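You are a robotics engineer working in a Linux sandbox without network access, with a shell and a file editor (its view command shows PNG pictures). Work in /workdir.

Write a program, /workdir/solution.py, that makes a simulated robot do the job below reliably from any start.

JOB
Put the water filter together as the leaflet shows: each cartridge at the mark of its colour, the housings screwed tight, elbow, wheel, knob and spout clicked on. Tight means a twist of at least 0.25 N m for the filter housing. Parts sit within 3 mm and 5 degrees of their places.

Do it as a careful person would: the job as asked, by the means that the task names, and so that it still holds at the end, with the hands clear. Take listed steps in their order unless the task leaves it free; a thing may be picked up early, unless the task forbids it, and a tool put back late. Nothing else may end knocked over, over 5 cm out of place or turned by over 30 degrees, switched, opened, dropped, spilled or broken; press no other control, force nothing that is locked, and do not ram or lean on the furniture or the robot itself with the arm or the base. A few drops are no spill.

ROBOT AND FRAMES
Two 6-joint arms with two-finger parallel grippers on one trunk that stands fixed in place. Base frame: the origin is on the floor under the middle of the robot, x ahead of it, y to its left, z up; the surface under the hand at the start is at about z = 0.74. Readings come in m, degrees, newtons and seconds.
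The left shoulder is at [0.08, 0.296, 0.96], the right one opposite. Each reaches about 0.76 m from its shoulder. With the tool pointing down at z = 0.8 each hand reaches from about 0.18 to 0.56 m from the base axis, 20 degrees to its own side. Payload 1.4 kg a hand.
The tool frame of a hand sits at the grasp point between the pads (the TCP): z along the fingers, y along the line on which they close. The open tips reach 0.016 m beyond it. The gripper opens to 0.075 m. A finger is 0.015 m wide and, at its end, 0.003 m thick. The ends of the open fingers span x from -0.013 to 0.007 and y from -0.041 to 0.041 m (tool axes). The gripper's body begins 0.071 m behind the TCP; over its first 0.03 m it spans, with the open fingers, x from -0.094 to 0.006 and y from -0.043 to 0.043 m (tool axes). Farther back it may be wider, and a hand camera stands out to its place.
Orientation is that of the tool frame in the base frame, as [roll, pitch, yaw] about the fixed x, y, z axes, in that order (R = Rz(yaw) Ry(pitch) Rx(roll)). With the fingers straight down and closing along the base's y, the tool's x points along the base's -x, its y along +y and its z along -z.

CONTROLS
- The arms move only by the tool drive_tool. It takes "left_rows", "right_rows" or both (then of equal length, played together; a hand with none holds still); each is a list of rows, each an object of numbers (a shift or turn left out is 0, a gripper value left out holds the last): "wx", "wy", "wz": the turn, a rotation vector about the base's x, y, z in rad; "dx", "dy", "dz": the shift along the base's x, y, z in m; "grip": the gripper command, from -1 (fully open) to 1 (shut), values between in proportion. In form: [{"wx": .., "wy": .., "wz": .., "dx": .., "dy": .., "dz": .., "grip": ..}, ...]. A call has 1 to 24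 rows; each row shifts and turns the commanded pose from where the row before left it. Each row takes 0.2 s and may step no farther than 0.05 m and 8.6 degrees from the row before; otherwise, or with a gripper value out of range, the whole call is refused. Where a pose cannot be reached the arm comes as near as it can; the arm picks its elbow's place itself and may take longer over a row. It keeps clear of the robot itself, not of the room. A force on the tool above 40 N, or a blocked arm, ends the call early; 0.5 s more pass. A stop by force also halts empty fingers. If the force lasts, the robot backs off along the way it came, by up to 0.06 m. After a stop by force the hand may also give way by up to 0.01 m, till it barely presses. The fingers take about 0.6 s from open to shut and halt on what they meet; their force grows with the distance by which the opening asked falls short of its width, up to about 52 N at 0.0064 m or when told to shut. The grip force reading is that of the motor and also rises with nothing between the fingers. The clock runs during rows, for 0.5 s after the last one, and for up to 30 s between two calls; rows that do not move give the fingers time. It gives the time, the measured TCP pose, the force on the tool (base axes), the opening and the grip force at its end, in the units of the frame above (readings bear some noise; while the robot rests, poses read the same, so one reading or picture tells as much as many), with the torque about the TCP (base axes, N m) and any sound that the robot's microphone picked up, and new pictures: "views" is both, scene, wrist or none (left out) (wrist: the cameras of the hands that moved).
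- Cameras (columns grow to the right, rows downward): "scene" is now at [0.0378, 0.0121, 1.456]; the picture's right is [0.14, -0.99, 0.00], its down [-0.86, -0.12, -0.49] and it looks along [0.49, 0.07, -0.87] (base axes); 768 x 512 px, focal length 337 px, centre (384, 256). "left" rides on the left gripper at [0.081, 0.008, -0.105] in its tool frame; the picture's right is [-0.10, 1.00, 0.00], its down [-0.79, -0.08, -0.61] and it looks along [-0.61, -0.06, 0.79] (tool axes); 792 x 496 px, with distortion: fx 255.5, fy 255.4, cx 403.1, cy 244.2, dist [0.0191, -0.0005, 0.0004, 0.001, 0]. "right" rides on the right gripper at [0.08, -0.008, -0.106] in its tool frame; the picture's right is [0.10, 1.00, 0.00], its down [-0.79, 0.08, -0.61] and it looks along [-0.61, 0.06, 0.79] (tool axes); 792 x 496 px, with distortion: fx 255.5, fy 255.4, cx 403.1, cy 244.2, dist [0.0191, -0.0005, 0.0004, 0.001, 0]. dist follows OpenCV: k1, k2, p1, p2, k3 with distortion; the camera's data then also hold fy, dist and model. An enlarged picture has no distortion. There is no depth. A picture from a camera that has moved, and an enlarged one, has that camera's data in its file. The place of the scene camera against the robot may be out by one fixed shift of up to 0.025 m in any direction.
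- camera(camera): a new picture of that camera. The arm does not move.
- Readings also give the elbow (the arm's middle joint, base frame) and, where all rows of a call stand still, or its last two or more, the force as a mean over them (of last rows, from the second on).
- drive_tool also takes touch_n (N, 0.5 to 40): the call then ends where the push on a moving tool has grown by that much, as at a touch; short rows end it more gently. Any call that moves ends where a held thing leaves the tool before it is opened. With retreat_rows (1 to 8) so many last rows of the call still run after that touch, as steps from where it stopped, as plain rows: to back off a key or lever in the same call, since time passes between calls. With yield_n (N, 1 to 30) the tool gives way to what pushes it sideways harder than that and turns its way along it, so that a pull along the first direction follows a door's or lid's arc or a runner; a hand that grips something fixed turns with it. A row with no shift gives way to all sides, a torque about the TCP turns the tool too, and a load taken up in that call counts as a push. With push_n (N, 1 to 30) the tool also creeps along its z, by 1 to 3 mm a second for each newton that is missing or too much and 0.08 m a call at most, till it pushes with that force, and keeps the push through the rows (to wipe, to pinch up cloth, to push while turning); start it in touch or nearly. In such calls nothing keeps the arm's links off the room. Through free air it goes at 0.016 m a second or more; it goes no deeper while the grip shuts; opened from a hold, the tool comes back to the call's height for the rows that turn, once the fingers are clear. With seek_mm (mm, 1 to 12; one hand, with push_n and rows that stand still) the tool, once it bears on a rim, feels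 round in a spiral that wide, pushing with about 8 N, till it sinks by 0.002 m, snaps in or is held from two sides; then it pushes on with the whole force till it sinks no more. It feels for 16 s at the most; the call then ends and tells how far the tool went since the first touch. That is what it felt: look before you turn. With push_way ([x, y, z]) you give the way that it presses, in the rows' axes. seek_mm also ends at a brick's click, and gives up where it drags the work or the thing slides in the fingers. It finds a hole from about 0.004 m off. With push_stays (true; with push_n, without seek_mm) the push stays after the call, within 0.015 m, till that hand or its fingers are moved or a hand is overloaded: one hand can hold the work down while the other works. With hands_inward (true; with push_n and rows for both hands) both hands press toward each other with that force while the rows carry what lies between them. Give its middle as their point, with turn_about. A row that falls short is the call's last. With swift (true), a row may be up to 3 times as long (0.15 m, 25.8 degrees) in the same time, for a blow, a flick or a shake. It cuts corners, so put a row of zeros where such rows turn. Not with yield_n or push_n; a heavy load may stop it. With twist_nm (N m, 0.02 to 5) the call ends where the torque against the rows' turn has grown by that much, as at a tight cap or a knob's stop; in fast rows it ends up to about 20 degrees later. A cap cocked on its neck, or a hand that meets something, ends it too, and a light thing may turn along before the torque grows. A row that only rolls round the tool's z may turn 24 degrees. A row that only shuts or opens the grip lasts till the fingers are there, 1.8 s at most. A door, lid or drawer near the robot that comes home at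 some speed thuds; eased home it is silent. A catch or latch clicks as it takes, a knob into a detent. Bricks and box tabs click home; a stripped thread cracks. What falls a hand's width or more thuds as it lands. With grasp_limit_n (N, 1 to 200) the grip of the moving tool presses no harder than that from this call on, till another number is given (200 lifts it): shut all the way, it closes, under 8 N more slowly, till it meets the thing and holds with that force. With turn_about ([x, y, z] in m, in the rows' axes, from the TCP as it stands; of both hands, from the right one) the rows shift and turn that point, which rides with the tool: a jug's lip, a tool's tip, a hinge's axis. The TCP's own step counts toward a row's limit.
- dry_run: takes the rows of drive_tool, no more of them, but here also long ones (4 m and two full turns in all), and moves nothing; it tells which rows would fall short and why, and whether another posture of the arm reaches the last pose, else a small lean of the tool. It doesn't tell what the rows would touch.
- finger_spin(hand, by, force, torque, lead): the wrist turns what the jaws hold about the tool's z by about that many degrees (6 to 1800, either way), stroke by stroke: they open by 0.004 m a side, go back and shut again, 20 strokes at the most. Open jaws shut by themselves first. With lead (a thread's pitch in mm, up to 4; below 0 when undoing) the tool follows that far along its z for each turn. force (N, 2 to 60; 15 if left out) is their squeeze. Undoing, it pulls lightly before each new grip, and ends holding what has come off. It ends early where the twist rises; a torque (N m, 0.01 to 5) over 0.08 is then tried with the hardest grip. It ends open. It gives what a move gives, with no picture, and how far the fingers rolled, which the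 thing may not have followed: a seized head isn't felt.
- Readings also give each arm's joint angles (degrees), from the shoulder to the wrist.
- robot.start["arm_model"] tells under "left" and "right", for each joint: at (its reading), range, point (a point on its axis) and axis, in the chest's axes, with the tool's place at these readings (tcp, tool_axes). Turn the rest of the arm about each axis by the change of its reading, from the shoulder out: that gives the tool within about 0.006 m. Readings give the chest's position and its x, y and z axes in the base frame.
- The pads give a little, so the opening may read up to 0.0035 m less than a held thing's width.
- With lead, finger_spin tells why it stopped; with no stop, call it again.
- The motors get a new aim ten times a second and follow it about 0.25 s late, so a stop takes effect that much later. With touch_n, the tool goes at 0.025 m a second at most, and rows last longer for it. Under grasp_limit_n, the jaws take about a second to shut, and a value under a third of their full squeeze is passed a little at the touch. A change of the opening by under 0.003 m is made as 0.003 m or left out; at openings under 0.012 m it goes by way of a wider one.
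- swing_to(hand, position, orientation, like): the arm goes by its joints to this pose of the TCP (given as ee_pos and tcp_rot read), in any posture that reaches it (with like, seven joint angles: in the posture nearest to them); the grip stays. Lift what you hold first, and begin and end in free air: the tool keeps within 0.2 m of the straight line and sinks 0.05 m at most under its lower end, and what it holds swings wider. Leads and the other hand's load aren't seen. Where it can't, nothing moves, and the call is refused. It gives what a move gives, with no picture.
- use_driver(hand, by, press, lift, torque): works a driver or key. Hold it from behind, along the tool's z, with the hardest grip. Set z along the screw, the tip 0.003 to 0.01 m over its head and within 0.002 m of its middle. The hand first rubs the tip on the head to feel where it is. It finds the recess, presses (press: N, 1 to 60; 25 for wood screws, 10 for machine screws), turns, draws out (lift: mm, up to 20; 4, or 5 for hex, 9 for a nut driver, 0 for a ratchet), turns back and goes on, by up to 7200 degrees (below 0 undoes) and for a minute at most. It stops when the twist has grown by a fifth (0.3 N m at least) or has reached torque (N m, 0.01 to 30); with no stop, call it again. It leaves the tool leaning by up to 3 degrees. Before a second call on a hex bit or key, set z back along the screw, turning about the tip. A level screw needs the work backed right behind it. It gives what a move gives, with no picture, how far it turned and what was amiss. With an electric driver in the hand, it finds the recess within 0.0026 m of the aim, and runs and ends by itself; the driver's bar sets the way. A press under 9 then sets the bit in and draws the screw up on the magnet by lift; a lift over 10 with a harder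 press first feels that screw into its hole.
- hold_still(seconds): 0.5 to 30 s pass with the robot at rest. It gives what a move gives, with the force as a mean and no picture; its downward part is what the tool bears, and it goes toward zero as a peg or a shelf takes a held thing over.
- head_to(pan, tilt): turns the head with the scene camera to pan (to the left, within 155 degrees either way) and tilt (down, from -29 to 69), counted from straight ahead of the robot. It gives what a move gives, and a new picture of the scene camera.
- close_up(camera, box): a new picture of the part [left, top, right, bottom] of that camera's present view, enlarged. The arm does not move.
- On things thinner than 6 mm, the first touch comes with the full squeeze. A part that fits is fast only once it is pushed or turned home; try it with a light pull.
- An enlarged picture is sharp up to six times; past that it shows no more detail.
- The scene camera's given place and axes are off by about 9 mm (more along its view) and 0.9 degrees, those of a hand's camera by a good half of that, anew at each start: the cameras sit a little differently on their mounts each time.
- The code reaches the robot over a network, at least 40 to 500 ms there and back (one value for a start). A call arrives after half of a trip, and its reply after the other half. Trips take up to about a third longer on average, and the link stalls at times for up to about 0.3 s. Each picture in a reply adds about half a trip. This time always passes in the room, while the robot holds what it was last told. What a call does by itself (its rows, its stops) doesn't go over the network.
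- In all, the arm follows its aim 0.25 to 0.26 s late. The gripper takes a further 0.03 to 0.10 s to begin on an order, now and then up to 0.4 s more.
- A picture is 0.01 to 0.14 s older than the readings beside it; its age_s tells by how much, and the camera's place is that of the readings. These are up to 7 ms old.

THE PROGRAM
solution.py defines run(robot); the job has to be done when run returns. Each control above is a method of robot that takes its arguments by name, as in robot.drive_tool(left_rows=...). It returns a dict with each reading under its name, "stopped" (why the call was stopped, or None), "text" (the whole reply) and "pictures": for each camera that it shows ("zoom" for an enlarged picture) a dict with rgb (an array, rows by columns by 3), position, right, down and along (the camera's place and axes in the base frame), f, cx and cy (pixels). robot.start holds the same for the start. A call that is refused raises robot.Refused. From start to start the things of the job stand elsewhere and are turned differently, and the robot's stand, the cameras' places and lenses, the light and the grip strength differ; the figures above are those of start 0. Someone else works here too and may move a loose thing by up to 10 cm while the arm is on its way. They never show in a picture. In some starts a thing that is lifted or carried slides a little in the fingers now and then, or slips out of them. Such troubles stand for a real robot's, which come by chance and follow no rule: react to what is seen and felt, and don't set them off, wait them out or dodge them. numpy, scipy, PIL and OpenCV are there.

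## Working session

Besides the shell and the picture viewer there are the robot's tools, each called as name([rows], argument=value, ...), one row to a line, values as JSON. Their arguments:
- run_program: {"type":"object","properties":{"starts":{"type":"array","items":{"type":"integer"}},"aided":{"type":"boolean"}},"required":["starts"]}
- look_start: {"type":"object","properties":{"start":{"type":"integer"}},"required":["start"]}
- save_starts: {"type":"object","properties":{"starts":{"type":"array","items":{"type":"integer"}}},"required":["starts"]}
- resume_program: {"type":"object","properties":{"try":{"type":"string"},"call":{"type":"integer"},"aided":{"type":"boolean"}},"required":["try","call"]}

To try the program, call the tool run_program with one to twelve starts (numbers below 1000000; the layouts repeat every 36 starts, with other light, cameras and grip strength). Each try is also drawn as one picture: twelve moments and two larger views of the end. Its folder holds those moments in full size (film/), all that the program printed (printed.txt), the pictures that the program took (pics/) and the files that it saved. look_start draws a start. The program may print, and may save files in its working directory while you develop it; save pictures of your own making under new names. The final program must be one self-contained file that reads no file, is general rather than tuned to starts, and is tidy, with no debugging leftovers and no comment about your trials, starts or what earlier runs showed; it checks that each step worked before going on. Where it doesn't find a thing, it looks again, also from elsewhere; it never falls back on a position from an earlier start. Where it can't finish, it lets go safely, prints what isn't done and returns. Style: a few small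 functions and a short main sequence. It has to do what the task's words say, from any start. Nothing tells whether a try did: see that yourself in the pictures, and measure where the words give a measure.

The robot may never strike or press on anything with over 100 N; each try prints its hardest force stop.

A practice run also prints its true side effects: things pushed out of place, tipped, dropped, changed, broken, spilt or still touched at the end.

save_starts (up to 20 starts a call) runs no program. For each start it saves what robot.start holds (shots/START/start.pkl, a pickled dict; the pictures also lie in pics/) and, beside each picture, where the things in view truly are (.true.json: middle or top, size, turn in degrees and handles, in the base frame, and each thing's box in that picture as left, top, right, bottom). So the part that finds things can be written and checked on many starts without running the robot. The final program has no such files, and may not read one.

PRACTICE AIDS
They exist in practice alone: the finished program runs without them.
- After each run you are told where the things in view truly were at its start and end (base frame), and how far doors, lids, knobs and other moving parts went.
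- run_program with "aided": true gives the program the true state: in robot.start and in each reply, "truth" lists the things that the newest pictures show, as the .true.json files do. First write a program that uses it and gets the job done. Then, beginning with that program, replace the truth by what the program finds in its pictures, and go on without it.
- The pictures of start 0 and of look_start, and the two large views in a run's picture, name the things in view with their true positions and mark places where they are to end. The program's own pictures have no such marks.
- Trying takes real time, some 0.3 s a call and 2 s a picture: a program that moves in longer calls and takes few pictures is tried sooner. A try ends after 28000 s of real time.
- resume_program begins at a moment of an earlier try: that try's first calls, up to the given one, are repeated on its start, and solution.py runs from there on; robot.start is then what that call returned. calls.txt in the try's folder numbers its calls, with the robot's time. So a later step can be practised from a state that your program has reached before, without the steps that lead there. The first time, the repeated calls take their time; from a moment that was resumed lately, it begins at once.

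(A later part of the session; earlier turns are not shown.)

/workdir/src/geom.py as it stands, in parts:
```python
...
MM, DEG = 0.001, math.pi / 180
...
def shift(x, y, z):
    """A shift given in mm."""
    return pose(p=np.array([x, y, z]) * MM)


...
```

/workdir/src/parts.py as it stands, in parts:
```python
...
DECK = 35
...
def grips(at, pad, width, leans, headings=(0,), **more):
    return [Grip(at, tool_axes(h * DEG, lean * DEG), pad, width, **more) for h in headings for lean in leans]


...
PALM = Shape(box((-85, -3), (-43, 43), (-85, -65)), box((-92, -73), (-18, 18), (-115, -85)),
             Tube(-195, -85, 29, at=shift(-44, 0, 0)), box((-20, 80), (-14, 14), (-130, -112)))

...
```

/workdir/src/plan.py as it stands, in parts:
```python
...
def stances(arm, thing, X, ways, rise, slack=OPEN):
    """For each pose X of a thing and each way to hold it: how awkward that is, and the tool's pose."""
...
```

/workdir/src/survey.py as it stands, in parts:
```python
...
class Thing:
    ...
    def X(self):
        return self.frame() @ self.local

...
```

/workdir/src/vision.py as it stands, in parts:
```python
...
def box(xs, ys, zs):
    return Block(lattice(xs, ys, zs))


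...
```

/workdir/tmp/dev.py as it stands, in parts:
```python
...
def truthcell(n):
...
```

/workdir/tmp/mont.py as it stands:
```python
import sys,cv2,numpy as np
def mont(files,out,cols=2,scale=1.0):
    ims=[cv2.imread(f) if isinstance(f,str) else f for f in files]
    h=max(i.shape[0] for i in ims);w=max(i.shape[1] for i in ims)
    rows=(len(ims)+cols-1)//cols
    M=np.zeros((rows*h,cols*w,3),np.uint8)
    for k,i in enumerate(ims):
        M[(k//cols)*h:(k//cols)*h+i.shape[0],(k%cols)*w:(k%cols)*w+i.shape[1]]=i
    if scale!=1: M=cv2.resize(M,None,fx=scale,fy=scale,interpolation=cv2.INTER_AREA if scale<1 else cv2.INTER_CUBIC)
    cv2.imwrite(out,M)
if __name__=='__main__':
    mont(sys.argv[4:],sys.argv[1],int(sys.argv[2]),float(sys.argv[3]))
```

```bash
cd /workdir && cat exp/devhooks.py exp/e10.py exp/e11.py tmp/dev.py tmp/t18.py tmp/t20.py tmp/t21.py tmp/t22.py mk.sh
```

```text
# ---- dev hooks
import sys, time, pickle, traceback
np.set_printoptions(precision=2, suppress=True, linewidth=220)
LOG, FITS, DEV = [], [], dict(n=0, draw=True, t=0.0, truth={})
_log = open('log.txt', 'w')
def say(*a):
    print('[%d %.0fs]' % (len(LOG), DEV['t']), *a, file=_log, flush=True)
def desc(T):
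    h = np.cross(T[:3, 1], UP)
    return 'h%.0f l%.0f' % (bearing(h) / DEG, math.atan2(T[:3, 2] @ unit(h), -T[2, 2]) / DEG)
def state(arm, thing, seat, tag=''):
    X = inv(thing.cell.base.X) @ thing.X
    say(tag, 'off', off_seat(thing, seat) / MM, 'tilt', rotvec(X[:3, :3] @ seat[:3, :3].T) / DEG, 'F', arm.reply[arm.name + '_ft_force'], 'M', arm.reply[arm.name + '_ft_torque'], 'w %.1f' % (arm.width / MM))
def snap(eye, points, name, border=0.03):
    v = eye.zoom(np.atleast_2d(points), border, 0.1 * MM); cv2.imwrite('f%04d_%s.jpg' % (len(LOG), name), v.rgb[:, :, ::-1]); return v
def start_no():
    import os, re
    say(os.getcwd()); return int(re.findall(r'\d+', os.getcwd())[-1])
def ready(robot, arms=(0, 1)):
    cell = Cell(robot); d = DEV['draw']; DEV['draw'] = False
    for arm in cell.arms: park(arm, (Shape(box((150, 900), (-800, 800), (0, 920))), np.eye(4)))
    survey(cell)
    for i in arms: calibrate(cell.arms[i]); park(cell.arms[i])
    dumpcell('ready.pkl'); DEV['draw'] = d; return cell
class Recorder:
    def __init__(s, r):
        s._r, s.start, s.Refused = r, r.start, r.Refused; s._truth(r.start)
    def _truth(s, r):
        t = r.get('truth')
        if t:
            DEV['truth'] = t
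    def __getattr__(s, name):
        def call(**k):
            r = getattr(s._r, name)(**k)
            LOG.append((name, k, {a: b for a, b in r.items() if a != 'pictures'}))
            DEV['t'] = r.get('time_s') or DEV['t']; s._truth(r)
            extra = [k for k in r if not k.startswith(('left', 'right', 'chest', 'head')) and k not in ('stopped', 'text', 'time_s', 'pictures', 'truth')]
            if name not in ('camera','close_up','head_to') and (r.get('stopped') or extra): say('  !!', name, r.get('stopped'), {k: r[k] for k in extra if not k.startswith('stopped')})
            return r
        return call
def overlay(view, shape, X, name):
    im = view.rgb[:, :, ::-1].copy()
    t = Trace(view, shape, X, X[:3, 3], gap=5); o, c = t.match(2)
    for uv, oo, cc in zip(t.uv, o, c):
        cv2.circle(im, tuple((uv * 8).round().astype(int)), 8, (0, 255, 0) if abs(oo) < 1.3 and cc > .3 else (0, 0, 255), -1, cv2.LINE_AA, 3)
    cv2.putText(im, name, (5, 20), 0, .7, (0, 255, 255), 2)
    cv2.imwrite('f%04d_%s.jpg' % (len(LOG), name.split()[0]), im)
_Fit = Fit.__init__
def _fit(self, shape, guess, views, pivot, spread, rough=True):
    _Fit(self, shape, guess, views, pivot, spread, rough)
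    self.shape, self.views, self.guess = shape, views, guess
Fit.__init__ = _fit
def report(fit, name):
    if fit is None: return say(name, 'no fit')
    s = step_between(fit.guess, fit.X, fit.pivot)
    say('  fit', name, 'share %.2f n %d' % (fit.share, fit.count), 'at', fit.X[:3, 3] / MM, 'step', s[:3] / MM, s[3:] / DEG, 'sd', np.sqrt(np.diag(fit.covariance))[:3] / MM)
    if DEV.get('keep'): FITS.append((name, [(v.picture, v.T) for v in fit.views], fit.X, fit.share))
    if DEV['draw']: overlay(fit.views[0], fit.shape, fit.X, '%s %.2f' % (name.replace(' ', '_'), fit.share))
_find = Cell.find
def _find2(self, thing, eye, view):
    t = time.process_time(); fit = _find(self, thing, eye, view); report(fit, 'find ' + thing.kind.name); return fit
Cell.find = _find2
_sight = Arm.sight
def _sight2(self, fit, *a, **k):
    _sight(self, fit, *a, **k); report(fit, 'sight ' + self.name)
Arm.sight = _sight2
_cfit = Cell.fit
def _cfit2(self, thing, *a, **k):
    fit = _cfit(self, thing, *a, **k)
    if sys._getframe(1).f_code.co_name not in ('<genexpr>', '<listcomp>', 'find'): report(fit, sys._getframe(1).f_code.co_name + ' ' + thing.kind.name)
    return fit
Cell.fit = _cfit2
_cinit = Cell.__init__
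def _cinit2(self, robot):
    _cinit(self, robot); DEV['cell'] = self
Cell.__init__ = _cinit2
def dumpcell(name='cell.pkl'):
    c = DEV['cell']
    pickle.dump(([(t.kind.name, None if t.local is None else t.X) for t in c.things], [(a.errors, a.q, a.width, a.mount) for a in c.arms], c.outline), open(name, 'wb'))
_run = run
def run(robot):
    try: _run(Recorder(robot))
    except Exception:
        say(traceback.format_exc()); print(traceback.format_exc()[-600:])
    if 'cell' in DEV: dumpcell()
    if FITS: pickle.dump(FITS, open('fits.pkl', 'wb'))
    pickle.dump(LOG, open('log.pkl', 'wb')); say('cpu', time.process_time())
def ringtest(cell):
    S=seats(cell)
    def wall(pad):
        ws=[w for y in (27.4,-27.4) for w in grips((0,y,2),pad,4,range(0,41,10))]
        for w in ws:w.opening=0.013
        return ws
    for ring,ways in zip(cell.rings,(wall((2.5,12.5)),wall((1,9)),grips((0,0,2),(0,6),52,(0,10,20),squeeze=(0.052,200)))):
      try:
        RING.grips=ways
        seat,depth=shift(*S[ring][0][:2,3]/MM,DECK+16+15.5-ways[0].pad[2]/MM-2+1),4
        arm,way,seat=fetch(cell,ring,seat,depth*MM)
        goal=lambda h: cell.base.X@raised(seat,h*MM)@inv(ring.local)
        pt=ring.local[:3,3]
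        arm.glide(goal(3));look_at_base(arm,seat,doubt(1.5,0.4));arm.settle(goal(0),pt);state(arm,ring,seat,'hover')
        snap(arm,ring.middle,'held',0.05)
        let_go(arm,way,0.008,cell.base);ring.local=shift(*seat[:2,3]/MM,DECK)
        look(arm,ring,doubt(2,2))
      except Setback as e: say('SETBACK',e);arm=[a for a in cell.arms if a.held];[let_go(a,RING.grips[0],.01) for a in arm]
def clicktest(cell,c,forces=(0,2,4,7,10,14,18,22,26,30)):
    S=seats(cell)
    seat,depth=S[c];arm,way,seat=fetch(cell,c,seat,depth*MM)
    goal=lambda h: cell.base.X@raised(seat,h*MM)@inv(c.local)
    pt=c.local[:3,3]
    arm.glide(goal(depth+3));look_at_base(arm,seat,doubt(1.5,0.4));look(arm,c,doubt(1,1));arm.settle(goal(depth+3),pt);state(arm,c,seat,'hover')
    for h in (depth-2,depth-6):
        arm.glide(goal(h),0.1);state(arm,c,seat,'down %d'%h)
    for f in forces:
        arm.press(goal(2),pt,-f*UP);state(arm,c,seat,'press %d'%f)
        if 'click' in arm.reply['text']:say(arm.reply['text']);break
    arm.press(goal(2),pt,0*UP);state(arm,c,seat,'relax');snap(arm,c.middle,'pressed')
    for a in (10,20,30):
        arm.glide(cell.base.X@seat@pose(rz(a*DEG))@inv(c.local),free=False);state(arm,c,seat,'twist %d'%a)
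    arm.glide(goal(0),free=False)
    arm.press(goal(0),pt,5*UP);state(arm,c,seat,'pull');arm.press(goal(0),pt,0*UP);state(arm,c,seat,'relax')
    let_go(arm,way,0.01,cell.base);look_at_base(arm,seat,doubt(1.5,0.4));look(arm,c,doubt(2,2));state(arm,c,seat,'end')
def housingtest(cell):
    S=seats(cell);c=cell.housings[2]
    seat,depth=S[c];arm,way,seat=fetch(cell,c,seat,depth*MM);seat=raised(seat,-0.012)
    goal=lambda h: cell.base.X@raised(seat,h*MM)@inv(c.local)
    pt=c.local[:3,3]
    arm.glide(goal(21));look_at_base(arm,seat,doubt(1.5,0.4));look(arm,c,doubt(1,1));arm.settle(goal(20),pt);state(arm,c,seat,'hover')
    for h in (15,10):
        arm.glide(goal(h),0.1,free=h>12);state(arm,c,seat,'down %d'%h)
    arm.press(goal(10),pt,-3*UP);state(arm,c,seat,'press');arm.press(arm.tool(),pt,0*UP);state(arm,c,seat,'relax')
    let_go(arm,way,0.012,cell.base);look_at_base(arm,seat,doubt(1.5,0.4));look(arm,c,doubt(2,2));state(arm,c,seat,'stands')
    cap=grips((0,0,111),(0,8),37.4,[40])[0];h0=bearing(c.middle-FOOT[arm.name])
    def at(h,z): return pose(rz(h0+h*DEG),apply(cell.base.X,seat[:3,3])+UP*z)@cap.T
    z=off_seat(c,seat)[2];arm.jaws(0.052);travel(arm,above(at(45,z),0.04))
    for k in range(16):
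        arm.glide(at(45,z));arm.settle(at(45,z),cap.pad,1.5*MM,2);arm.jaws(0);say('stroke',k,arm.width/MM)
        for h in (15,-15,-45):
            qs=arm.joints(np.array([at(a,z) for a in np.linspace(h+30,h,8)]));qs=qs+torques(arm.name,qs,-3*UP,cap.pad)/STIFFNESS
            arm.follow(qs,0.5,free=False)
            st=step_between(at(h,z),arm.tool(),apply(arm.tool(),cap.pad));say('  h',h,st[:3]/MM,st[3:]/DEG,arm.reply[arm.name+'_ft_force'],arm.reply[arm.name+'_ft_torque'])
            if st[5]>7*DEG:break
        arm.press(arm.tool(),cap.pad,0*UP);arm.jaws(0.052)
        arm.follow(arm.joints(np.array([at(a,z+0.002) for a in np.linspace(h,0,10)])),0.7)
        c.local=raised(seat,z);look_at_base(arm,seat,doubt(1.5,0.5));look(arm,c,doubt(1.5,1.5));state(arm,c,seat,'after');z=off_seat(c,seat)[2];c.local=raised(seat,z)
        if st[5]>7*DEG and h==15:break
        arm.follow(arm.joints(np.array([at(a,z) for a in np.linspace(0,45,10)])),0.7)
    arm.glide(above(arm.tool(),0.05))
def run(robot):
    n=start_no();DEV['keep']=1
    cell=ready(robot)
    if n==8: ringtest(cell)
    if n==44: housingtest(cell)
    if n==80:
        for c in (cell.wheel,cell.knob): clicktest(cell,c)
def ringtest(cell):
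    S=seats(cell)
    def wall(pad):
        ws=[w for y in (27.4,-27.4) for w in grips((0,y,2),pad,4,range(0,41,10))]
        for w in ws:w.opening=0.013
        return ws
    for ring,ways in zip(cell.rings,(wall((2.5,12.5)),wall((1,9)),wall((2.5,11)))):
      try:
        RING.grips=ways
        seat,depth=shift(*S[ring][0][:2,3]/MM,DECK+16+15.5-ways[0].pad[2]/MM-2+1),4
        arm,way,seat=fetch(cell,ring,seat,depth*MM)
        goal=lambda h: cell.base.X@raised(seat,h*MM)@inv(ring.local)
        pt=ring.local[:3,3]
        arm.glide(goal(3));look_at_base(arm,seat,doubt(1.5,0.4));arm.settle(goal(0),pt);state(arm,ring,seat,'hover')
        snap(arm,ring.middle,'held',0.05)
        let_go(arm,way,0.008,cell.base);ring.local=shift(*seat[:2,3]/MM,DECK)
        look(arm,ring,doubt(2,2))
      except Setback as e: say('SETBACK',e);arm=[a for a in cell.arms if a.held];[let_go(a,RING.grips[0],.01) for a in arm]
def clicktest(cell,c,forces=(0,2,4,7,10,14,18,22,26,30)):
    S=seats(cell)
    seat,depth=S[c];arm,way,seat=fetch(cell,c,seat,depth*MM)
    goal=lambda h: cell.base.X@raised(seat,h*MM)@inv(c.local)
    pt=c.local[:3,3]
    arm.glide(goal(depth+3));look_at_base(arm,seat,doubt(1.5,0.4));look(arm,c,doubt(1,1));arm.settle(goal(depth+3),pt);state(arm,c,seat,'hover')
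    for h in (depth-2,depth-6):
        arm.glide(goal(h),0.1);state(arm,c,seat,'down %d'%h)
    for f in forces:
        arm.press(goal(2),pt,-f*UP);state(arm,c,seat,'press %d'%f)
        if arm.reply.get('heard'):break
    arm.press(goal(2),pt,0*UP);state(arm,c,seat,'relax');snap(arm,c.middle,'pressed')
    for a in (10,20,30):
        arm.glide(cell.base.X@seat@pose(rz(a*DEG))@inv(c.local),free=False);state(arm,c,seat,'twist %d'%a)
    arm.glide(goal(0),free=False)
    arm.press(goal(0),pt,5*UP);state(arm,c,seat,'pull');arm.press(goal(0),pt,0*UP);state(arm,c,seat,'relax')
    let_go(arm,way,0.01,cell.base);look_at_base(arm,seat,doubt(1.5,0.4));look(arm,c,doubt(2,2));state(arm,c,seat,'end')
def housingtest(cell):
    S=seats(cell);c=cell.housings[2]
    seat,depth=S[c];arm,way,seat=fetch(cell,c,seat,depth*MM);seat=raised(seat,-0.012)
    goal=lambda h: cell.base.X@raised(seat,h*MM)@inv(c.local)
    pt=c.local[:3,3]
    arm.glide(goal(21));look_at_base(arm,seat,doubt(1.5,0.4));look(arm,c,doubt(1,1));arm.settle(goal(20),pt);state(arm,c,seat,'hover')
    for h in (15,10):
        arm.glide(goal(h),0.1,free=h>12);state(arm,c,seat,'down %d'%h)
    arm.press(goal(10),pt,-3*UP);state(arm,c,seat,'press');arm.press(arm.tool(),pt,0*UP);state(arm,c,seat,'relax')
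    let_go(arm,way,0.012,cell.base);look_at_base(arm,seat,doubt(1.5,0.4));look(arm,c,doubt(2,2));state(arm,c,seat,'stands')
    cap=grips((0,0,111),(0,8),37.4,[40])[0];h0=bearing(c.middle-FOOT[arm.name])
    def at(h,z): return pose(rz(h0+h*DEG),apply(cell.base.X,seat[:3,3])+UP*z)@cap.T
    z=off_seat(c,seat)[2];arm.jaws(0.052);travel(arm,above(at(45,z),0.04))
    for k in range(16):
        arm.glide(at(45,z));arm.settle(at(45,z),cap.pad,1.5*MM,2);arm.jaws(0);say('stroke',k,arm.width/MM)
        for h in (15,-15,-45):
            qs=arm.joints(np.array([at(a,z) for a in np.linspace(h+30,h,8)]));qs=qs+torques(arm.name,qs,-3*UP,cap.pad)/STIFFNESS
            arm.follow(qs,0.5,free=False)
            st=step_between(at(h,z),arm.tool(),apply(arm.tool(),cap.pad));say('  h',h,st[:3]/MM,st[3:]/DEG,arm.reply[arm.name+'_ft_force'],arm.reply[arm.name+'_ft_torque'])
            if st[5]>7*DEG:break
        arm.press(arm.tool(),cap.pad,0*UP);arm.jaws(0.052)
        arm.follow(arm.joints(np.array([at(a,z+0.002) for a in np.linspace(h,0,10)])),0.7)
        c.local=raised(seat,z);look_at_base(arm,seat,doubt(1.5,0.5));look(arm,c,doubt(1.5,1.5));state(arm,c,seat,'after');z=off_seat(c,seat)[2];c.local=raised(seat,z)
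        if st[5]>7*DEG and h==15:break
        arm.follow(arm.joints(np.array([at(a,z) for a in np.linspace(0,45,10)])),0.7)
    arm.glide(above(arm.tool(),0.05))

def spouttest(cell):
    c=cell.spout;arm=cell.arms[1];cost,T=stances(arm,c,c.X[None],SPOUT.grips,0.05);i=cost[0].argmin();way=SPOUT.grips[i]
    pick(arm,c,way,T[0,i],0.06)
    snap(cell.head,apply(c.X,c.kind.corners),'headspout',0.01)
    Xs=cell.base.X@shift(160,30,DECK+5)@pose(rz(circle(24)));cost,T=stances(arm,c,Xs,[way],0.04);j=cost[:,0].argmin();seat=inv(cell.base.X)@Xs[j];seat[2,3]=DECK*MM
    say('neck at',circle(24)[j]/DEG,cost[j])
    goal=lambda h: cell.base.X@raised(seat,h*MM)@inv(c.local)
    travel(arm,goal(45));look_at_base(arm,seat,doubt(3,0.7));look(arm,c,doubt(1.5,2));pt=c.local[:3,3]
    arm.glide(goal(26));look_at_base(arm,seat,doubt(1.5,0.4));look(arm,c,doubt(1,1));arm.settle(goal(26),pt);state(arm,c,seat,'hover')
    for h in range(20,-20,-5):
        arm.glide(goal(h),0.1,free=False);state(arm,c,seat,'down %d'%h)
        z=off_seat(c,seat)[2]/MM
        if z>h+6:break
    for f in (2,5,8,12,16,20,24,28):
        arm.press(goal(z),pt,-f*UP);state(arm,c,seat,'press %d'%f)
        if arm.reply.get('heard'):break
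    arm.press(goal(z),pt,0*UP);state(arm,c,seat,'relax');z=off_seat(c,seat)[2]/MM;snap(arm,c.X[:3,3]+UP*.03,'pressed')
    for a in (10,20,30):
        arm.glide(cell.base.X@raised(seat,z*MM)@pose(rz(a*DEG))@inv(c.local),free=False);state(arm,c,seat,'twist %d'%a)
    arm.press(arm.tool(),pt,0*UP)
    let_go(arm,way,0.01,cell.base);look_at_base(arm,seat,doubt(1.5,0.4));look(arm,c,doubt(2,3));state(arm,c,seat,'end')
    park(arm);snap(cell.head,apply(c.X,c.kind.corners),'headspout',0.01)
def run(robot):
    n=start_no();DEV['keep']=1
    cell=ready(robot)
    if n==8: ringtest(cell)
    if n==3: spouttest(cell)
    if n==0: clicktest(cell,cell.elbow)
import json,pickle,glob,sys,time,os
for f in ('geom','vision','parts','arm','survey','plan','work','job'):
    if os.path.exists(f'/workdir/src/{f}.py'): exec(compile(open(f'/workdir/src/{f}.py').read(),f,'exec'))
sys.path.insert(0,'/workdir/tmp')
from mont import mont
np.set_printoptions(precision=2,suppress=True,linewidth=200)
def loadpic(f):
    p=json.load(open(f.replace('.png','.json')));p['rgb']=cv2.imread(f)[:,:,::-1].copy();return p
def loadview(f):
    p=loadpic(f);return View(p,camera_pose(p))
def draw(view,shape,X,im=None,k=1):
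    t=Trace(view,shape,X,X[:3,3],gap=5)
    if im is None:
        im=view.rgb[:,:,::-1].copy()
        if k!=1: im=cv2.resize(im,None,fx=k,fy=k,interpolation=cv2.INTER_CUBIC)
    o,c=t.match(2)
    for uv,oo,cc in zip(t.uv,o,c):
        cv2.circle(im,tuple((((uv+0.5)*k-0.5)*8).round().astype(int)),8,(0,255,0) if abs(oo)<1.3 and cc>.3 else (0,0,255),-1,cv2.LINE_AA,3)
    return im
from scipy.spatial import cKDTree
def bundle(maker,D,keys,views,Xs,iters=8,spread=doubt(8,2.5),reaches=None,guess=None,sig=2.0):
    D=dict(D);Xs=list(Xs);guess=guess or list(Xs)
    for it in range(iters):
        reach=(reaches or [12,10,8,6,4,3,2,2,2,2,2,2])[it]
        S=maker(D);Ss=[maker({**D,k:D[k]+0.01}) for k in keys]
        H=np.eye(len(keys))/sig**2;g=np.zeros(len(keys));keep=[];res=[]
        for i,v in enumerate(views):
            piv=Xs[i][:3,3]
            t=Trace(v,S,Xs[i],piv);o,c=t.match(reach)
            Jd=np.zeros((len(o),len(keys)))
            for j,s in enumerate(Ss):
                t2=Trace(v,s,Xs[i],piv)
                d,ix=cKDTree(np.c_[t2.points,t2.normal*1e-3]).query(np.c_[t.points,t.normal*1e-3])
                Jd[:,j]=np.where(d<1e-4,((t2.uv[ix]-t.uv)*t.normal).sum(1)/0.01,0)
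            w=c/(1+(o/(0.5*reach))**2)**2
            P=np.linalg.inv(spread@spread.T)
            A=t.J.T@(t.J*w[:,None])+P;Bm=t.J.T@(Jd*w[:,None]);b=t.J.T@(w*o)-P@step_between(guess[i],Xs[i],piv)
            Ai=np.linalg.inv(A)
            H+=Jd.T@(Jd*w[:,None])-Bm.T@Ai@Bm;g+=Jd.T@(w*o)-Bm.T@Ai@b
            keep.append((Ai,Bm,b,piv));res.append(np.mean((abs(o)<1)&(c>.3)))
        dd=np.linalg.solve(H,g)
        for j,k in enumerate(keys):D[k]+=dd[j]
        for i,(Ai,Bm,b,piv) in enumerate(keep): Xs[i]=nudged(Xs[i],Ai@(b-Bm@dd),piv)
    sd=np.sqrt(np.diag(np.linalg.inv(H)))
    print('share',np.array(res));print(', '.join('%s=%.2f(%.2f)'%(k,D[k],s) for k,s in zip(keys,sd)))
    return D,Xs
class Fake:
    def __init__(s,n): s.start=pickle.load(open(f'/workdir/shots/{n}/start.pkl','rb'))
def fakecell(n,run=None):
    cell=Cell(Fake(n))
    if run:
        th,ar=pickle.load(open(f'/workdir/runs/{run}/cell.pkl','rb'))[:2]
        for t,(_,X) in zip(cell.things,th): t.local=X
    for arm in cell.arms:
        arm.q=arm.aim=arm.joints(pose(tool_axes(1.4*SIDE[arm.name]),(0.12,0.58*SIDE[arm.name],1.0)))
    return cell

def truthcell(n):
    cell=fakecell(n);th={}
    for c in ('scene','left','right'):
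        for t in json.load(open(f'/workdir/shots/{n}/pics/000_{c}.true.json'))['things']: th[(t['name'],tuple(t['centre']))]=t
    names={'filter base':[cell.base],'sealing ring':list(cell.rings),'sediment cartridge':cell.cartridges[:1],'carbon cartridge':cell.cartridges[1:2],'mineral cartridge':cell.cartridges[2:],
      'filter housing':list(cell.housings),'inlet elbow':[cell.elbow],'month wheel':[cell.wheel],'flow knob':[cell.knob],'swan neck spout':[cell.spout],'seal rest':[cell.rest],'spout block':[cell.block],'water filter leaflet':[cell.leaflet]}
    for (name,c),t in th.items():
        x=names[name].pop(0);k=x.kind;yaw=t['yaw']*DEG;c=np.array(c)
        if k is SPOUT:
            d=rz(yaw-math.pi/2)[:,0];x.local=pose(rz(yaw-math.pi/2),(c-0.0415*d)*[1,1,0]+UP*TABLE)@shift(-1.3,0,4)@pose(ry(4*DEG));continue
        if k is LEAFLET: x.local=pose(rz(yaw),c*[1,1,0]+UP*TABLE)@shift(0,-96,0);continue
        if t['tilt']>45:
            lie=k.lies[1] if k is HOUSING else k.lies[n%2];R=rz(yaw-bearing(lie[:3,2]))
        else: lie=k.lies[0];R=rz(yaw)
        x.local=pose(R,c*[1,1,0]+UP*(TABLE+(0.014 if k is RING else 0)))@lie
    if cell.block.local is None and cell.spout.local is not None: cell.block.local=pose(p=cell.spout.X[:3,3]*[1,1,0]+UP*TABLE)
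    if cell.leaflet.local is None: cell.leaflet.local=pose(rz(-math.pi/2),cell.base.X[:3,3]+[0.17,0,0])
    cell.outline=ConvexHull([(0.21,0.74),(0.21,-0.57),(0.93,0.74),(0.93,-0.57)]).equations
    return cell

def loadcell(run,name='cell.pkl'):
    cell=fakecell(int(run.split('start')[1])%36);th,ar,cell.outline=pickle.load(open(f'/workdir/runs/{run}/{name}','rb'))
    for t,(_,X) in zip(cell.things,th): t.local=X
    for a,x in zip(cell.arms,ar): a.errors,a.q,a.width,a.mount=x;a.aim=a.q
    return cell
def desc(T):
    h = np.cross(T[:3, 1], UP)
    return 'h%.0f l%.0f' % (bearing(h) / DEG, math.atan2(T[:3, 2] @ unit(h), -T[2, 2]) / DEG)
exec(open('/workdir/tmp/dev.py').read())
def desc(T,X=None):
    z=T[:3,2];x=-T[:3,0]
    return 'h%.0f l%.0f'%(bearing(np.cross(T[:3,1],UP))/DEG,math.atan2(z@unit(np.cross(T[:3,1],UP)),-z[2])/DEG)
for n in map(int,sys.argv[1:]):
    cell=truthcell(n);S=seats(cell);out=[];t0=time.time()
    for th in [*cell.rings,*cell.cartridges,*cell.housings,cell.wheel,cell.elbow,cell.knob,cell.spout]:
        if th.local is None: continue
        seat,rise=S[th];p=Plan(cell,th,cell.base.X@seat,rise*MM+0.012);txt=th.kind.name[:5]+':'
        try:
            for k in range(5):
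                arm,way,T=p.take();txt+=f' {arm.name[0]} '+desc(T)
                th.carrier=arm;th.local=inv(T)@th.local;arm.held=th
                final,T=p.bring(arm,way);txt+='>'+desc(T)
                X=T@th.local;arm.held=None;th.put(X)
                if final:break
        except Setback as e: txt+=' FAIL '+str(e)[:8]
        th.put(cell.base.X@seat@(shift(0,0,-8) if th.kind is HOUSING else np.eye(4)),cell.base)
        out.append(txt)
    print(n,cell.base.X[:2,3],'%.0f'%(bearing(cell.base.X[:3,0])/DEG),'%.0fs'%(time.time()-t0),' | '.join(out),flush=True)
exec(open('/workdir/tmp/dev.py').read())
def desc(T):
    h = np.cross(T[:3, 1], UP)
    return 'h%.0f l%.0f' % (bearing(h) / DEG, math.atan2(T[:3, 2] @ unit(h), -T[2, 2]) / DEG)
for n in map(int,sys.argv[1:]):
    cell=truthcell(n);S=seats(cell)
    for th in cell.housings: th.put(cell.base.X@S[th][0]@shift(0,0,-8),cell.base)
    for th in cell.rings+cell.cartridges: th.local=None
    for th in (cell.elbow,cell.spout):
      for arm in cell.arms:
        W=th.kind.grips
        for tag,X,rise,sl in (('now',th.X,0.05,OPEN),('seat',cell.base.X@S[th][0],S[th][1]*MM+0.012,0.007)):
            c,T=stances(arm,th,X[None],W,rise,sl)
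            ok=np.flatnonzero(c[0]<np.inf)
            if len(ok):print(n,th.kind.name,arm.name,tag,'; '.join('%d[%s]%s %.1f'%(i,desc(W[i].T),desc(T[0,i]),c[0,i]) for i in ok[np.argsort(c[0,ok])][:7]))
exec(open('/workdir/tmp/dev.py').read())
F=pickle.load(open('/workdir/runs/019_start3/fits.pkl','rb'));ims=[]
for name,vs,X,sh in F:
    if 'spout' in name and 'block' not in name: ims.append(draw(View(*vs[0]),SPOUT.shape,X))
F=pickle.load(open('/workdir/runs/019_start0/fits.pkl','rb'))
for name,vs,X,sh in F:
    if 'elbow' in name: ims.append(draw(View(*vs[0]),ELBOW.shape,X));print(X)
mont(ims,'/workdir/tmp/m.png',3,0.85)
cell=truthcell(8)
ws=[w for y in (27.4,-27.4) for w in grips((0,y,2),(2.5,12.5),4,range(0,41,10))]
for w in ws:w.opening=0.013
r=cell.rings[0];arm=cell.arms[0]
print(stances(arm,r,r.X[None],ws,0.05)[0])
print(stances(arm,r,cell.base.X@shift(-100,0,DECK+18)[None],ws,0.016,0.007)[0])
exec(open('/workdir/tmp/dev.py').read())
F=pickle.load(open('/workdir/runs/019_start3/fits.pkl','rb'));L=pickle.load(open('/workdir/runs/019_start3/log.pkl','rb'))
cell=fakecell(3)
B=[(n,X) for n,vs,X,sh in F if n.startswith('find')]
K={k.name:k for k in (BASE,LEAFLET,REST,BLOCK,RING,HOUSING,*CARTRIDGES,WHEEL,KNOB,ELBOW,SPOUT)}
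n,vs,X,sh=F[-1];v=View(*vs[0]);t=Trace(v,SPOUT.shape,X,X[:3,3]);print(len(t.uv),v.eye)
for n,Y in B: print(n,Y[:3,3],hidden([(K[n[5:]].shape,Y)],t.points,v.eye).mean())
r=[l for l in L if l[0]=='drive_tool'][-1][2]
for a in cell.arms:
    a.note(r);print([hidden([b],t.points,v.eye).mean() for b in a.bodies()])
#!/bin/bash
# mk.sh [exp file]: dev build
cd /workdir; cat src/{geom,vision,parts,arm,survey,plan,work,job}.py $1 exp/devhooks.py > solution.py; python -m py_compile solution.py; date
```

View /workdir/start0/pics/000_scene.png

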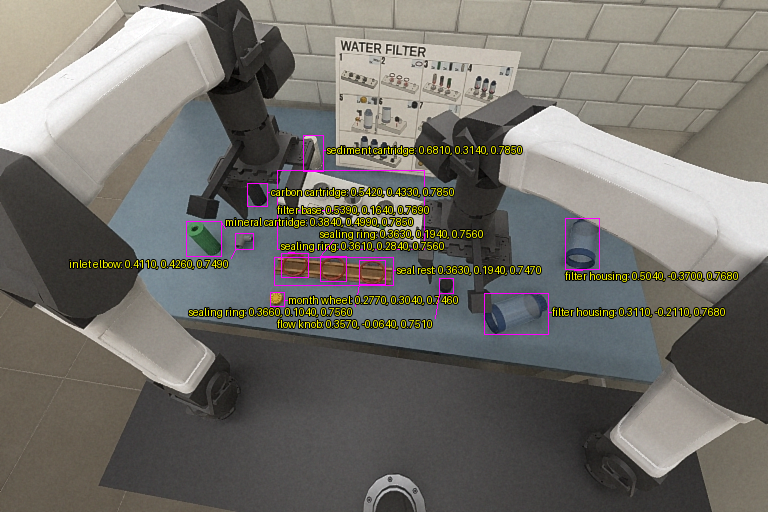

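```bash
cd /workdir && python - <<'E'
import re
p='src/parts.py';s=open(p).read()
s=s.replace("box((-20, 80), (-14, 14), (-130, -112)))","box((-20, 55), (-14, 14), (-130, -112)))")
open(p,'w').write(s)
p='exp/e11.py';s=open(p).read()
s=s.replace("DECK+16+15.5-ways[0].pad[2]/MM-2+1),4","DECK+16+16-ways[0].pad[2]/MM-2+2.5),4")
open(p,'w').write(s)
E
cat > tmp/t23.py <<'E'
exec(open('/workdir/tmp/dev.py').read())
cell=truthcell(8)
for pad in ((2.5,12.5),(1,9),(2.5,11)):
  ws=[w for y in (27.4,-27.4) for w in grips((0,y,2),pad,4,range(0,41,10))]
  for w in ws:w.opening=0.013
  r=cell.rings[0]
  for arm in cell.arms:
    print(stances(arm,r,r.X[None],ws,0.05)[0])
    print(stances(arm,r,cell.base.X@shift(-100,0,DECK+16+16-pad[1]-2+2.5)[None],ws,0.016,0.007)[0])
E
python tmp/t23.py; ./mk.sh exp/e11.py
```

```text
[[1.24 1.67 1.88 1.97 2.06 1.19 1.04 1.21 1.4  1.62]]
[[1.14 1.55 2.5  4.03 5.63 1.12 1.52 2.46 3.97 5.57]]
[[ inf 1.26 1.1  1.11 1.13 2.14 4.45 1.9  1.82 1.81]]
[[ inf  inf  inf  inf 6.44  inf  inf  inf  inf 6.42]]
[[1.75 1.79 1.88 2.26 3.01 1.18 1.27 1.37 1.59 3.43]]
[[1.13 1.89 3.88 7.03 7.8  1.11 1.85 3.83 6.98 7.74]]
[[ inf 1.39 1.25 1.3  1.39 2.76 3.18 1.9  2.11 2.77]]
[[ inf  inf  inf  inf 8.71  inf  inf  inf  inf 8.68]]
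[[1.75 1.74 1.87 1.97 2.06 1.18 1.26 1.29 1.48 1.62]]
[[1.14 1.52 2.24 2.95 3.08 1.12 1.49 2.19 2.89 3.02]]
[[ inf 1.4  1.19 1.22 1.22 6.79  inf 1.9  1.82 1.81]]
[[ inf  inf  inf  inf 3.99  inf  inf  inf  inf 3.96]]
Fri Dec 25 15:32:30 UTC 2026
```

run_program(starts=[8,3,0])

```text
start 8: the program ran to its end; ended at 186 s after 105 calls; force stops 0; side effects: none; picture: runs/020_start8/film.png
truly, at the start (base frame, m): filter base middle [0.454, 0.112, 0.769], turned -91.0 degrees; sealing ring middle [0.288, 0.146, 0.756], turned -87.0 degrees; sediment cartridge middle [0.528, 0.389, 0.785], turned 20.0 degrees; sealing ring middle [0.293, 0.056, 0.756], turned -87.0 degrees; carbon cartridge middle [0.51, 0.452, 0.785], turned -101.0 degrees; sealing ring middle [0.299, -0.034, 0.756], turned -87.0 degrees; mineral cartridge middle [0.337, 0.492, 0.785], turned -54.0 degrees; filter housing middle [0.33, -0.175, 0.768], turned -80.0 degrees; filter housing middle [0.343, -0.363, 0.768], turned -125.0 degrees; filter housing middle [0.503, -0.213, 0.768], turned 103.0 degrees; inlet elbow middle [0.4, 0.496, 0.749], turned -6.0 degrees; month wheel middle [0.304, 0.308, 0.746], turned -1.0 degrees; flow knob middle [0.26, -0.175, 0.751], turned 91.0 degrees; swan neck spout middle [0.626, -0.181, 0.829], turned -33.0 degrees; seal rest middle [0.293, 0.056, 0.747], turned -87.0 degrees; spout block middle [0.649, -0.146, 0.757], turned -123.0 degrees
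truly, at the end (base frame, m): filter base middle [0.454, 0.112, 0.769], turned -91.0 degrees; sealing ring middle [0.286, 0.145, 0.756], turned -91.0 degrees; sediment cartridge middle [0.528, 0.389, 0.785], turned 20.0 degrees; sealing ring middle [0.293, 0.057, 0.756], turned -82.0 degrees; carbon cartridge middle [0.51, 0.452, 0.785], turned -101.0 degrees; sealing ring middle [0.299, -0.034, 0.756], turned -79.0 degrees; mineral cartridge middle [0.337, 0.492, 0.785], turned -54.0 degrees; filter housing middle [0.33, -0.175, 0.768], turned -80.0 degrees; filter housing middle [0.343, -0.363, 0.768], turned -125.0 degrees; filter housing middle [0.503, -0.213, 0.768], turned 103.0 degrees; inlet elbow middle [0.4, 0.496, 0.749], turned -6.0 degrees; month wheel middle [0.304, 0.308, 0.746], turned -1.0 degrees; flow knob middle [0.26, -0.175, 0.751], turned 91.0 degrees; swan neck spout middle [0.626, -0.181, 0.829], turned -33.0 degrees; seal rest middle [0.294, 0.056, 0.747], turned -86.0 degrees

start 3: the program ran to its end; ended at 162 s after 102 calls; force stops 0; side effects: wf spout is still touched; picture: runs/020_start3/film.png
truly, at the start (base frame, m): filter base middle [0.534, -0.054, 0.769], turned -90.0 degrees; sealing ring middle [0.321, 0.057, 0.756], turned -102.0 degrees; sediment cartridge middle [0.398, 0.162, 0.785], turned -159.0 degrees; sealing ring middle [0.303, -0.031, 0.756], turned -102.0 degrees; carbon cartridge middle [0.658, 0.319, 0.785], turned 18.0 degrees; sealing ring middle [0.285, -0.119, 0.756], turned -102.0 degrees; mineral cartridge middle [0.434, 0.369, 0.785], turned 78.0 degrees; filter housing middle [0.475, -0.373, 0.768], turned 94.0 degrees; filter housing middle [0.256, -0.481, 0.768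], turned 69.0 degrees; filter housing middle [0.5, -0.515, 0.768], turned -9.0 degrees; inlet elbow middle [0.435, 0.301, 0.749], turned 80.0 degrees; month wheel middle [0.381, 0.269, 0.746], turned -148.0 degrees; flow knob middle [0.314, -0.235, 0.751], turned -50.0 degrees; swan neck spout middle [0.617, -0.413, 0.829], turned 25.0 degrees; seal rest middle [0.303, -0.031, 0.747], turned -102.0 degrees; spout block middle [0.599, -0.374, 0.757], turned -65.0 degrees
truly, at the end (base frame, m): filter base middle [0.534, -0.054, 0.769], turned -90.0 degrees; sealing ring middle [0.321, 0.057, 0.756], turned -102.0 degrees; sediment cartridge middle [0.398, 0.162, 0.785], turned -159.0 degrees; sealing ring middle [0.303, -0.031, 0.756], turned -102.0 degrees; carbon cartridge middle [0.658, 0.319, 0.785], turned 18.0 degrees; sealing ring middle [0.285, -0.119, 0.756], turned -102.0 degrees; mineral cartridge middle [0.434, 0.369, 0.785], turned 78.0 degrees; filter housing middle [0.475, -0.373, 0.768], turned 94.0 degrees; filter housing middle [0.256, -0.481, 0.768], turned 69.0 degrees; filter housing middle [0.5, -0.515, 0.768], turned -9.0 degrees; inlet elbow middle [0.435, 0.301, 0.749], turned 80.0 degrees; month wheel middle [0.381, 0.269, 0.746], turned -148.0 degrees; flow knob middle [0.314, -0.235, 0.751], turned -50.0 degrees; swan neck spout middle [0.601, -0.222, 0.861], turned 77.0 degrees; spout block middle [0.582, -0.374, 0.757], turned -60.0 degrees; water filter leaflet middle [0.751, -0.024, 0.873], turned -86.0 degrees
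 0.4, free=False)
    ~~~~~~~~~~~^^^^^^^^^^^^^^^^^^^^^^^^^^^^^^^^^^^^^^^^^^^^^^^^^^^^^^^^^^^^^^^^^^^^^^^^^^^^^^^^^^^^^^^^^
  File "solution.py", line 840, in follow
    self.drive(np.array([np.interp(t, gone, column) for column in path.T]).T, **options)
    ~~~~~~~~~~^^^^^^^^^^^^^^^^^^^^^^^^^^^^^^^^^^^^^^^^^^^^^^^^^^^^^^^^^^^^^^^^^^^^^^^^^^
  File "solution.py", line 827, in drive
    raise Setback(f"the {self.name} arm was stopped: {reply['stopped']}")
<run_path>.Setback: the right arm was stopped: stopped in row 3 (right hand): the arm was blocked; the commanded pose is now the measured one

start 0: the program ran to its end; ended at 141 s after 79 calls; force stops 0; side effects: none; picture: runs/020_start0/film.png
truly, at the start (base frame, m): filter base middle [0.539, 0.164, 0.769], turned -102.0 degrees; sealing ring middle [0.361, 0.284, 0.756], turned -88.0 degrees; sediment cartridge middle [0.681, 0.314, 0.785], turned 174.0 degrees; sealing ring middle [0.363, 0.194, 0.756], turned -88.0 degrees; carbon cartridge middle [0.542, 0.433, 0.785], turned 151.0 degrees; sealing ring middle [0.366, 0.104, 0.756], turned -88.0 degrees; mineral cartridge middle [0.384, 0.499, 0.785], turned 166.0 degrees; filter housing middle [0.453, -0.138, 0.768], turned -99.0 degrees; filter housing middle [0.311, -0.211, 0.768], turned -63.0 degrees; filter housing middle [0.504, -0.37, 0.768], turned -15.0 degrees; inlet elbow middle [0.411, 0.426, 0.749], turned 93.0 degrees; month wheel middle [0.277, 0.304, 0.746], turned 21.0 degrees; flow knob middle [0.357, -0.064, 0.751], turned -175.0 degrees; swan neck spout middle [0.587, -0.159, 0.829], turned 11.0 degrees; seal rest middle [0.363, 0.194, 0.747], turned -88.0 degrees; spout block middle [0.579, -0.118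, 0.757], turned -79.0 degrees
truly, at the end (base frame, m): filter base middle [0.539, 0.164, 0.769], turned -102.0 degrees; sealing ring middle [0.361, 0.284, 0.756], turned -88.0 degrees; sediment cartridge middle [0.681, 0.314, 0.785], turned 174.0 degrees; sealing ring middle [0.363, 0.194, 0.756], turned -88.0 degrees; carbon cartridge middle [0.542, 0.433, 0.785], turned 151.0 degrees; sealing ring middle [0.366, 0.104, 0.756], turned -88.0 degrees; mineral cartridge middle [0.384, 0.499, 0.785], turned 166.0 degrees; filter housing middle [0.453, -0.138, 0.768], turned -99.0 degrees; filter housing middle [0.311, -0.211, 0.768], turned -63.0 degrees; filter housing middle [0.504, -0.37, 0.768], turned -15.0 degrees; inlet elbow middle [0.411, 0.426, 0.749], turned 93.0 degrees; month wheel middle [0.277, 0.304, 0.746], turned 21.0 degrees; flow knob middle [0.357, -0.064, 0.751], turned -175.0 degrees; swan neck spout middle [0.587, -0.159, 0.829], turned 11.0 degrees
try: _run(Recorder(robot))
         ~~~~^^^^^^^^^^^^^^^^^
  File "solution.py", line 1431, in run
    if n==0: clicktest(cell,cell.elbow)
             ~~~~~~~~~^^^^^^^^^^^^^^^^^
  File "solution.py", line 1362, in clicktest
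    seat,depth=S[c];arm,way,seat=fetch(cell,c,seat,depth*MM)
                                 ~~~~~^^^^^^^^^^^^^^^^^^^^^^
  File "solution.py", line 1273, in fetch
    arm, way, T = plan.take()
                  ~~~~~~~~~^^
  File "solution.py", line 1190, in take
    raise Setback(f"the {self.thing.kind.name} is out of reach")
<run_path>.Setback: the elbow is out of reach
```

```bash
cd /workdir && grep -v "fit find\|fit sight" runs/020_start8/log.txt | cut -c1-220; echo; grep -v "fit find\|fit sight" runs/020_start3/log.txt | cut -c1-220 | head -50; ls runs/020_start8 runs/020_start3
```

```text
[0 0s] /workdir/runs/020_start8
[64 122s] take ring left h-90 l0
[68 133s]   fit look ring share 0.95 n 184 at [291.14 -37.51 755.79] step [-1.17 -0.19  0.96] [-0.28  0.38 -0.18] sd [0.08 0.17 0.38]
[70 136s]   fit look ring share 0.91 n 174 at [292.35 -36.57 756.16] step [1.22 0.94 0.37] [-0.09  0.14 -0.02] sd [0.08 0.15 0.29]
[74 142s] gripped ring 2.4 52.1 err [ 0.14 -0.14  0.72]
[77 144s]   fit look ring share 0.01 n 148 at [263.65 -34.99 801.34] step [-0.01 -0.06  0.05] [ 0.05 -0.02 -0.  ] sd [0.89 0.74 1.3 ]
[77 144s] SETBACK the ring is not where it was
[79 149s] take ring left h-90 l-0
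[82 152s]   fit look ring share 0.91 n 184 at [287.57  53.78 756.41] step [0.82 1.21 1.57] [-0.25  0.45 -0.07] sd [0.14 0.17 0.42]
[84 155s]   fit look ring share 0.83 n 171 at [287.51  53.77 756.37] step [-0.06 -0.02 -0.04] [-0.03  0.02 -0.  ] sd [0.09 0.16 0.33]
[87 160s] gripped ring 4.0 52.1 err [ 0.57 -0.31  0.7 ]
[90 162s]   fit look ring share 0.03 n 145 at [313.46  55.45 801.94] step [ 0.62  0.2  -0.53] [ 0.15 -0.23  0.  ] sd [0.43 0.75 0.99]
[90 162s] SETBACK the ring is not where it was
[92 167s] take ring left h-75 l10
[95 170s]   fit look ring share 0.93 n 184 at [280.65 143.37 755.91] step [-0.59  0.97  1.1 ] [-0.63  0.23 -0.26] sd [0.14 0.18 0.36]
[97 173s]   fit look ring share 0.85 n 177 at [279.63 142.58 755.75] step [-1.01 -0.78 -0.16] [-0.14  0.14 -0.03] sd [0.13 0.18 0.28]
[100 178s] gripped ring 4.4 51.7 err [-0.09  0.96 -0.82]
[103 181s]   fit look ring share 0.02 n 152 at [258.8  139.41 802.05] step [ 0.03 -0.42  0.64] [ 0.27 -0.09 -0.  ] sd [0.78 0.74 1.06]
[103 181s] SETBACK the ring is not where it was
[105 186s] cpu 21.593156576

[0 0s] /workdir/runs/020_start3
[68 121s]   fit look spout share 0.74 n 124 at [ 608.82 -374.33  743.94] step [-2.13  0.26 -0.07] [ 0.01  0.06 -1.08] sd [1.04 0.61 0.47]
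[70 124s]   fit look spout share 0.62 n 107 at [ 608.11 -375.57  744.23] step [-0.18 -1.05  0.24] [ 0.08 -0.03  0.78] sd [1.18 0.91 0.64]
[75 131s] gripped spout 17.0 58.8 err [-3.49  0.82  0.07]
[78 134s]   fit look spout share 0.84 n 87 at [ 595.67 -376.52  788.64] step [1.05 0.02 1.05] [-2.09  0.81 -0.93] sd [1.19 0.75 0.72]
[79 134s] neck at 75.0 [4.38]
[81 138s]   fit look_at_base base share 0.88 n 162 at [541.53 -53.34 739.49] step [-0.85  1.42 -0.37] [-0.09  0.19 -0.05] sd [0.58 0.31 0.46]
[82 138s]   fit look spout share 0.87 n 87 at [ 568.95 -217.05  820.42] step [ 0.08 -0.02  0.05] [-0.16  0.15  0.01] sd [1.14 1.03 0.72]
[84 141s]   fit look_at_base base share 0.89 n 175 at [541.59 -53.89 739.7 ] step [ 0.22 -0.58 -0.04] [0.09 0.   0.06] sd [0.29 0.19 0.23]
[85 141s]   fit look spout share 0.85 n 87 at [ 571.2  -212.82  802.08] step [-0.05  0.   -0.13] [-0.01  0.08  0.  ] sd [0.79 0.6  0.48]
[90 147s] hover off [ 0.49  0.28 25.24] tilt [-0.    0.11  0.06] F [0.6, 0.3, -0.6] M [0.03, -0.01, -0.03] w 17.0
[91 148s] down 20 off [ 0.28  0.8  23.58] tilt [ 0.28 -0.47 -0.28] F [-0.4, -0.9, -0.5] M [0.01, -0.01, 0.01] w 17.0
[92 149s] down 15 off [ 0.78  1.52 18.96] tilt [ 0.47 -0.4  -0.28] F [1.1, -0.3, -0.5] M [0.02, 0.04, 0.0] w 17.0
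[93 150s] down 10 off [ 0.37  1.19 13.7 ] tilt [ 0.35 -0.36 -0.21] F [1.4, 0.4, -0.2] M [0.02, 0.01, -0.03] w 17.0
[94 151s] down 5 off [0.57 1.19 8.82] tilt [ 0.35 -0.36 -0.21] F [-0.4, -0.8, -0.1] M [-0.02, 0.04, 0.01] w 17.0
[95 152s] down 0 off [0.29 1.2  3.54] tilt [ 0.35 -0.37 -0.21] F [0.8, 0.2, 0.8] M [0.01, 0.03, 0.0] w 17.0
[96 154s] down -5 off [-0.29  2.14  0.61] tilt [ 0.56 -0.37 -0.18] F [-0.2, -0.4, 1.8] M [0.01, 0.08, 0.01] w 17.0
[97 155s] down -10 off [-0.23  2.45  0.29] tilt [ 0.65 -0.34 -0.18] F [-1.3, 0.2, 4.6] M [-0.05, 0.23, -0.03] w 17.0
[98 156s] press 2 off [0.47 0.88 0.55] tilt [ 0.42 -0.26 -0.14] F [-0.8, 1.1, 0.3] M [0.02, -0.04, 0.01] w 17.0
[99 157s] press 5 off [ 1.21  0.07 -0.99] tilt [ 0.16 -0.41 -0.11] F [-1.3, 0.3, 3.1] M [-0.03, -0.09, -0.01] w 17.0
[100 158s] press 8 off [ 0.72 -0.64 -2.15] tilt [-0.03 -0.48 -0.1 ] F [2.3, 0.1, 7.0] M [0.04, 0.02, 0.02] w 17.0
[101 160s] press 12 off [ 1.17 -3.05 -4.32] tilt [-0.57 -0.43  0.01] F [2.5, -0.4, 10.9] M [0.01, -0.01, -0.01] w 17.0
[102 162s]   !! drive_tool stopped in row 3 (right hand): the arm was blocked; the commanded pose is now the measured one {'stops so far': 1}
[102 162s] Traceback (most recent call last):
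  File "solution.py", line 1515, in run
    try: _run(Recorder(robot))
         ~~~~^^^^^^^^^^^^^^^^^
  File "solution.py", line 1430, in run
    if n==3: spouttest(cell)
             ~~~~~~~~~^^^^^^
  File "solution.py", line 1418, in spouttest
    arm.press(goal(z),pt,-f*UP);state(arm,c,seat,'press %d'%f)
    ~~~~~~~~~^^^^^^^^^^^^^^^^^^
  File "solution.py", line 862, in press
    self.follow(through(self.aim, q + torques(self.name, q, force, point) / STIFFNESS), 0.4, free=False)
    ~~~~~~~~~~~^^^^^^^^^^^^^^^^^^^^^^^^^^^^^^^^^^^^^^^^^^^^^^^^^^^^^^^^^^^^^^^^^^^^^^^^^^^^^^^^^^^^^^^^^
  File "solution.py", line 840, in follow
    self.drive(np.array([np.interp(t, gone, column) for column in path.T]).T, **options)
    ~~~~~~~~~~^^^^^^^^^^^^^^^^^^^^^^^^^^^^^^^^^^^^^^^^^^^^^^^^^^^^^^^^^^^^^^^^^^^^^^^^^^
  File "solution.py", line 827, in drive
    raise Setback(f"the {self.name} arm was stopped: {reply['stopped']}")
<run_path>.Setback: the right arm was stopped: stopped in row 3 (right hand): the arm was blocked; the commanded pose is now the measured one

[102 162s] cpu 20.309022537
runs/020_start3:
calls.txt
cell.pkl
f0068_look_spout.jpg
f0070_look_spout.jpg
f0076_gripped.jpg
f0078_look_spout.jpg
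f0079_headspout.jpg
f0081_look_at_base_base.jpg
f0082_look_spout.jpg
f0084_look_at_base_base.jpg
f0085_look_spout.jpg
film
film.png
fits.pkl
log.pkl
log.txt
pics
printed.txt
ready.pkl
solution.py

runs/020_start8:
calls.txt
cell.pkl
f0068_look_ring.jpg
f0070_look_ring.jpg
f0075_gripped.jpg
f0077_look_ring.jpg
f0082_look_ring.jpg
f0084_look_ring.jpg
f0088_gripped.jpg
f0090_look_ring.jpg
f0095_look_ring.jpg
f0097_look_ring.jpg
f0101_gripped.jpg
f0103_look_ring.jpg
film
film.png
fits.pkl
log.pkl
log.txt
pics
printed.txt
ready.pkl
solution.py
```

```bash
cd /workdir && python tmp/mont.py tmp/m.png 3 0.7 runs/020_start8/f0070* runs/020_start8/f0075* runs/020_start8/f0077* runs/020_start8/f0084* runs/020_start8/f0088* runs/020_start8/f0090* runs/020_start8/f0097* runs/020_start8/f0101* runs/020_start8/f0103*; cat tmp/mont.py
```

```text
import sys,cv2,numpy as np
def mont(files,out,cols=2,scale=1.0):
    ims=[cv2.imread(f) if isinstance(f,str) else f for f in files]
    h=max(i.shape[0] for i in ims);w=max(i.shape[1] for i in ims)
    rows=(len(ims)+cols-1)//cols
    M=np.zeros((rows*h,cols*w,3),np.uint8)
    for k,i in enumerate(ims):
        M[(k//cols)*h:(k//cols)*h+i.shape[0],(k%cols)*w:(k%cols)*w+i.shape[1]]=i
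    if scale!=1: M=cv2.resize(M,None,fx=scale,fy=scale,interpolation=cv2.INTER_AREA if scale<1 else cv2.INTER_CUBIC)
    cv2.imwrite(out,M)
if __name__=='__main__':
    mont(sys.argv[4:],sys.argv[1],int(sys.argv[2]),float(sys.argv[3]))
```

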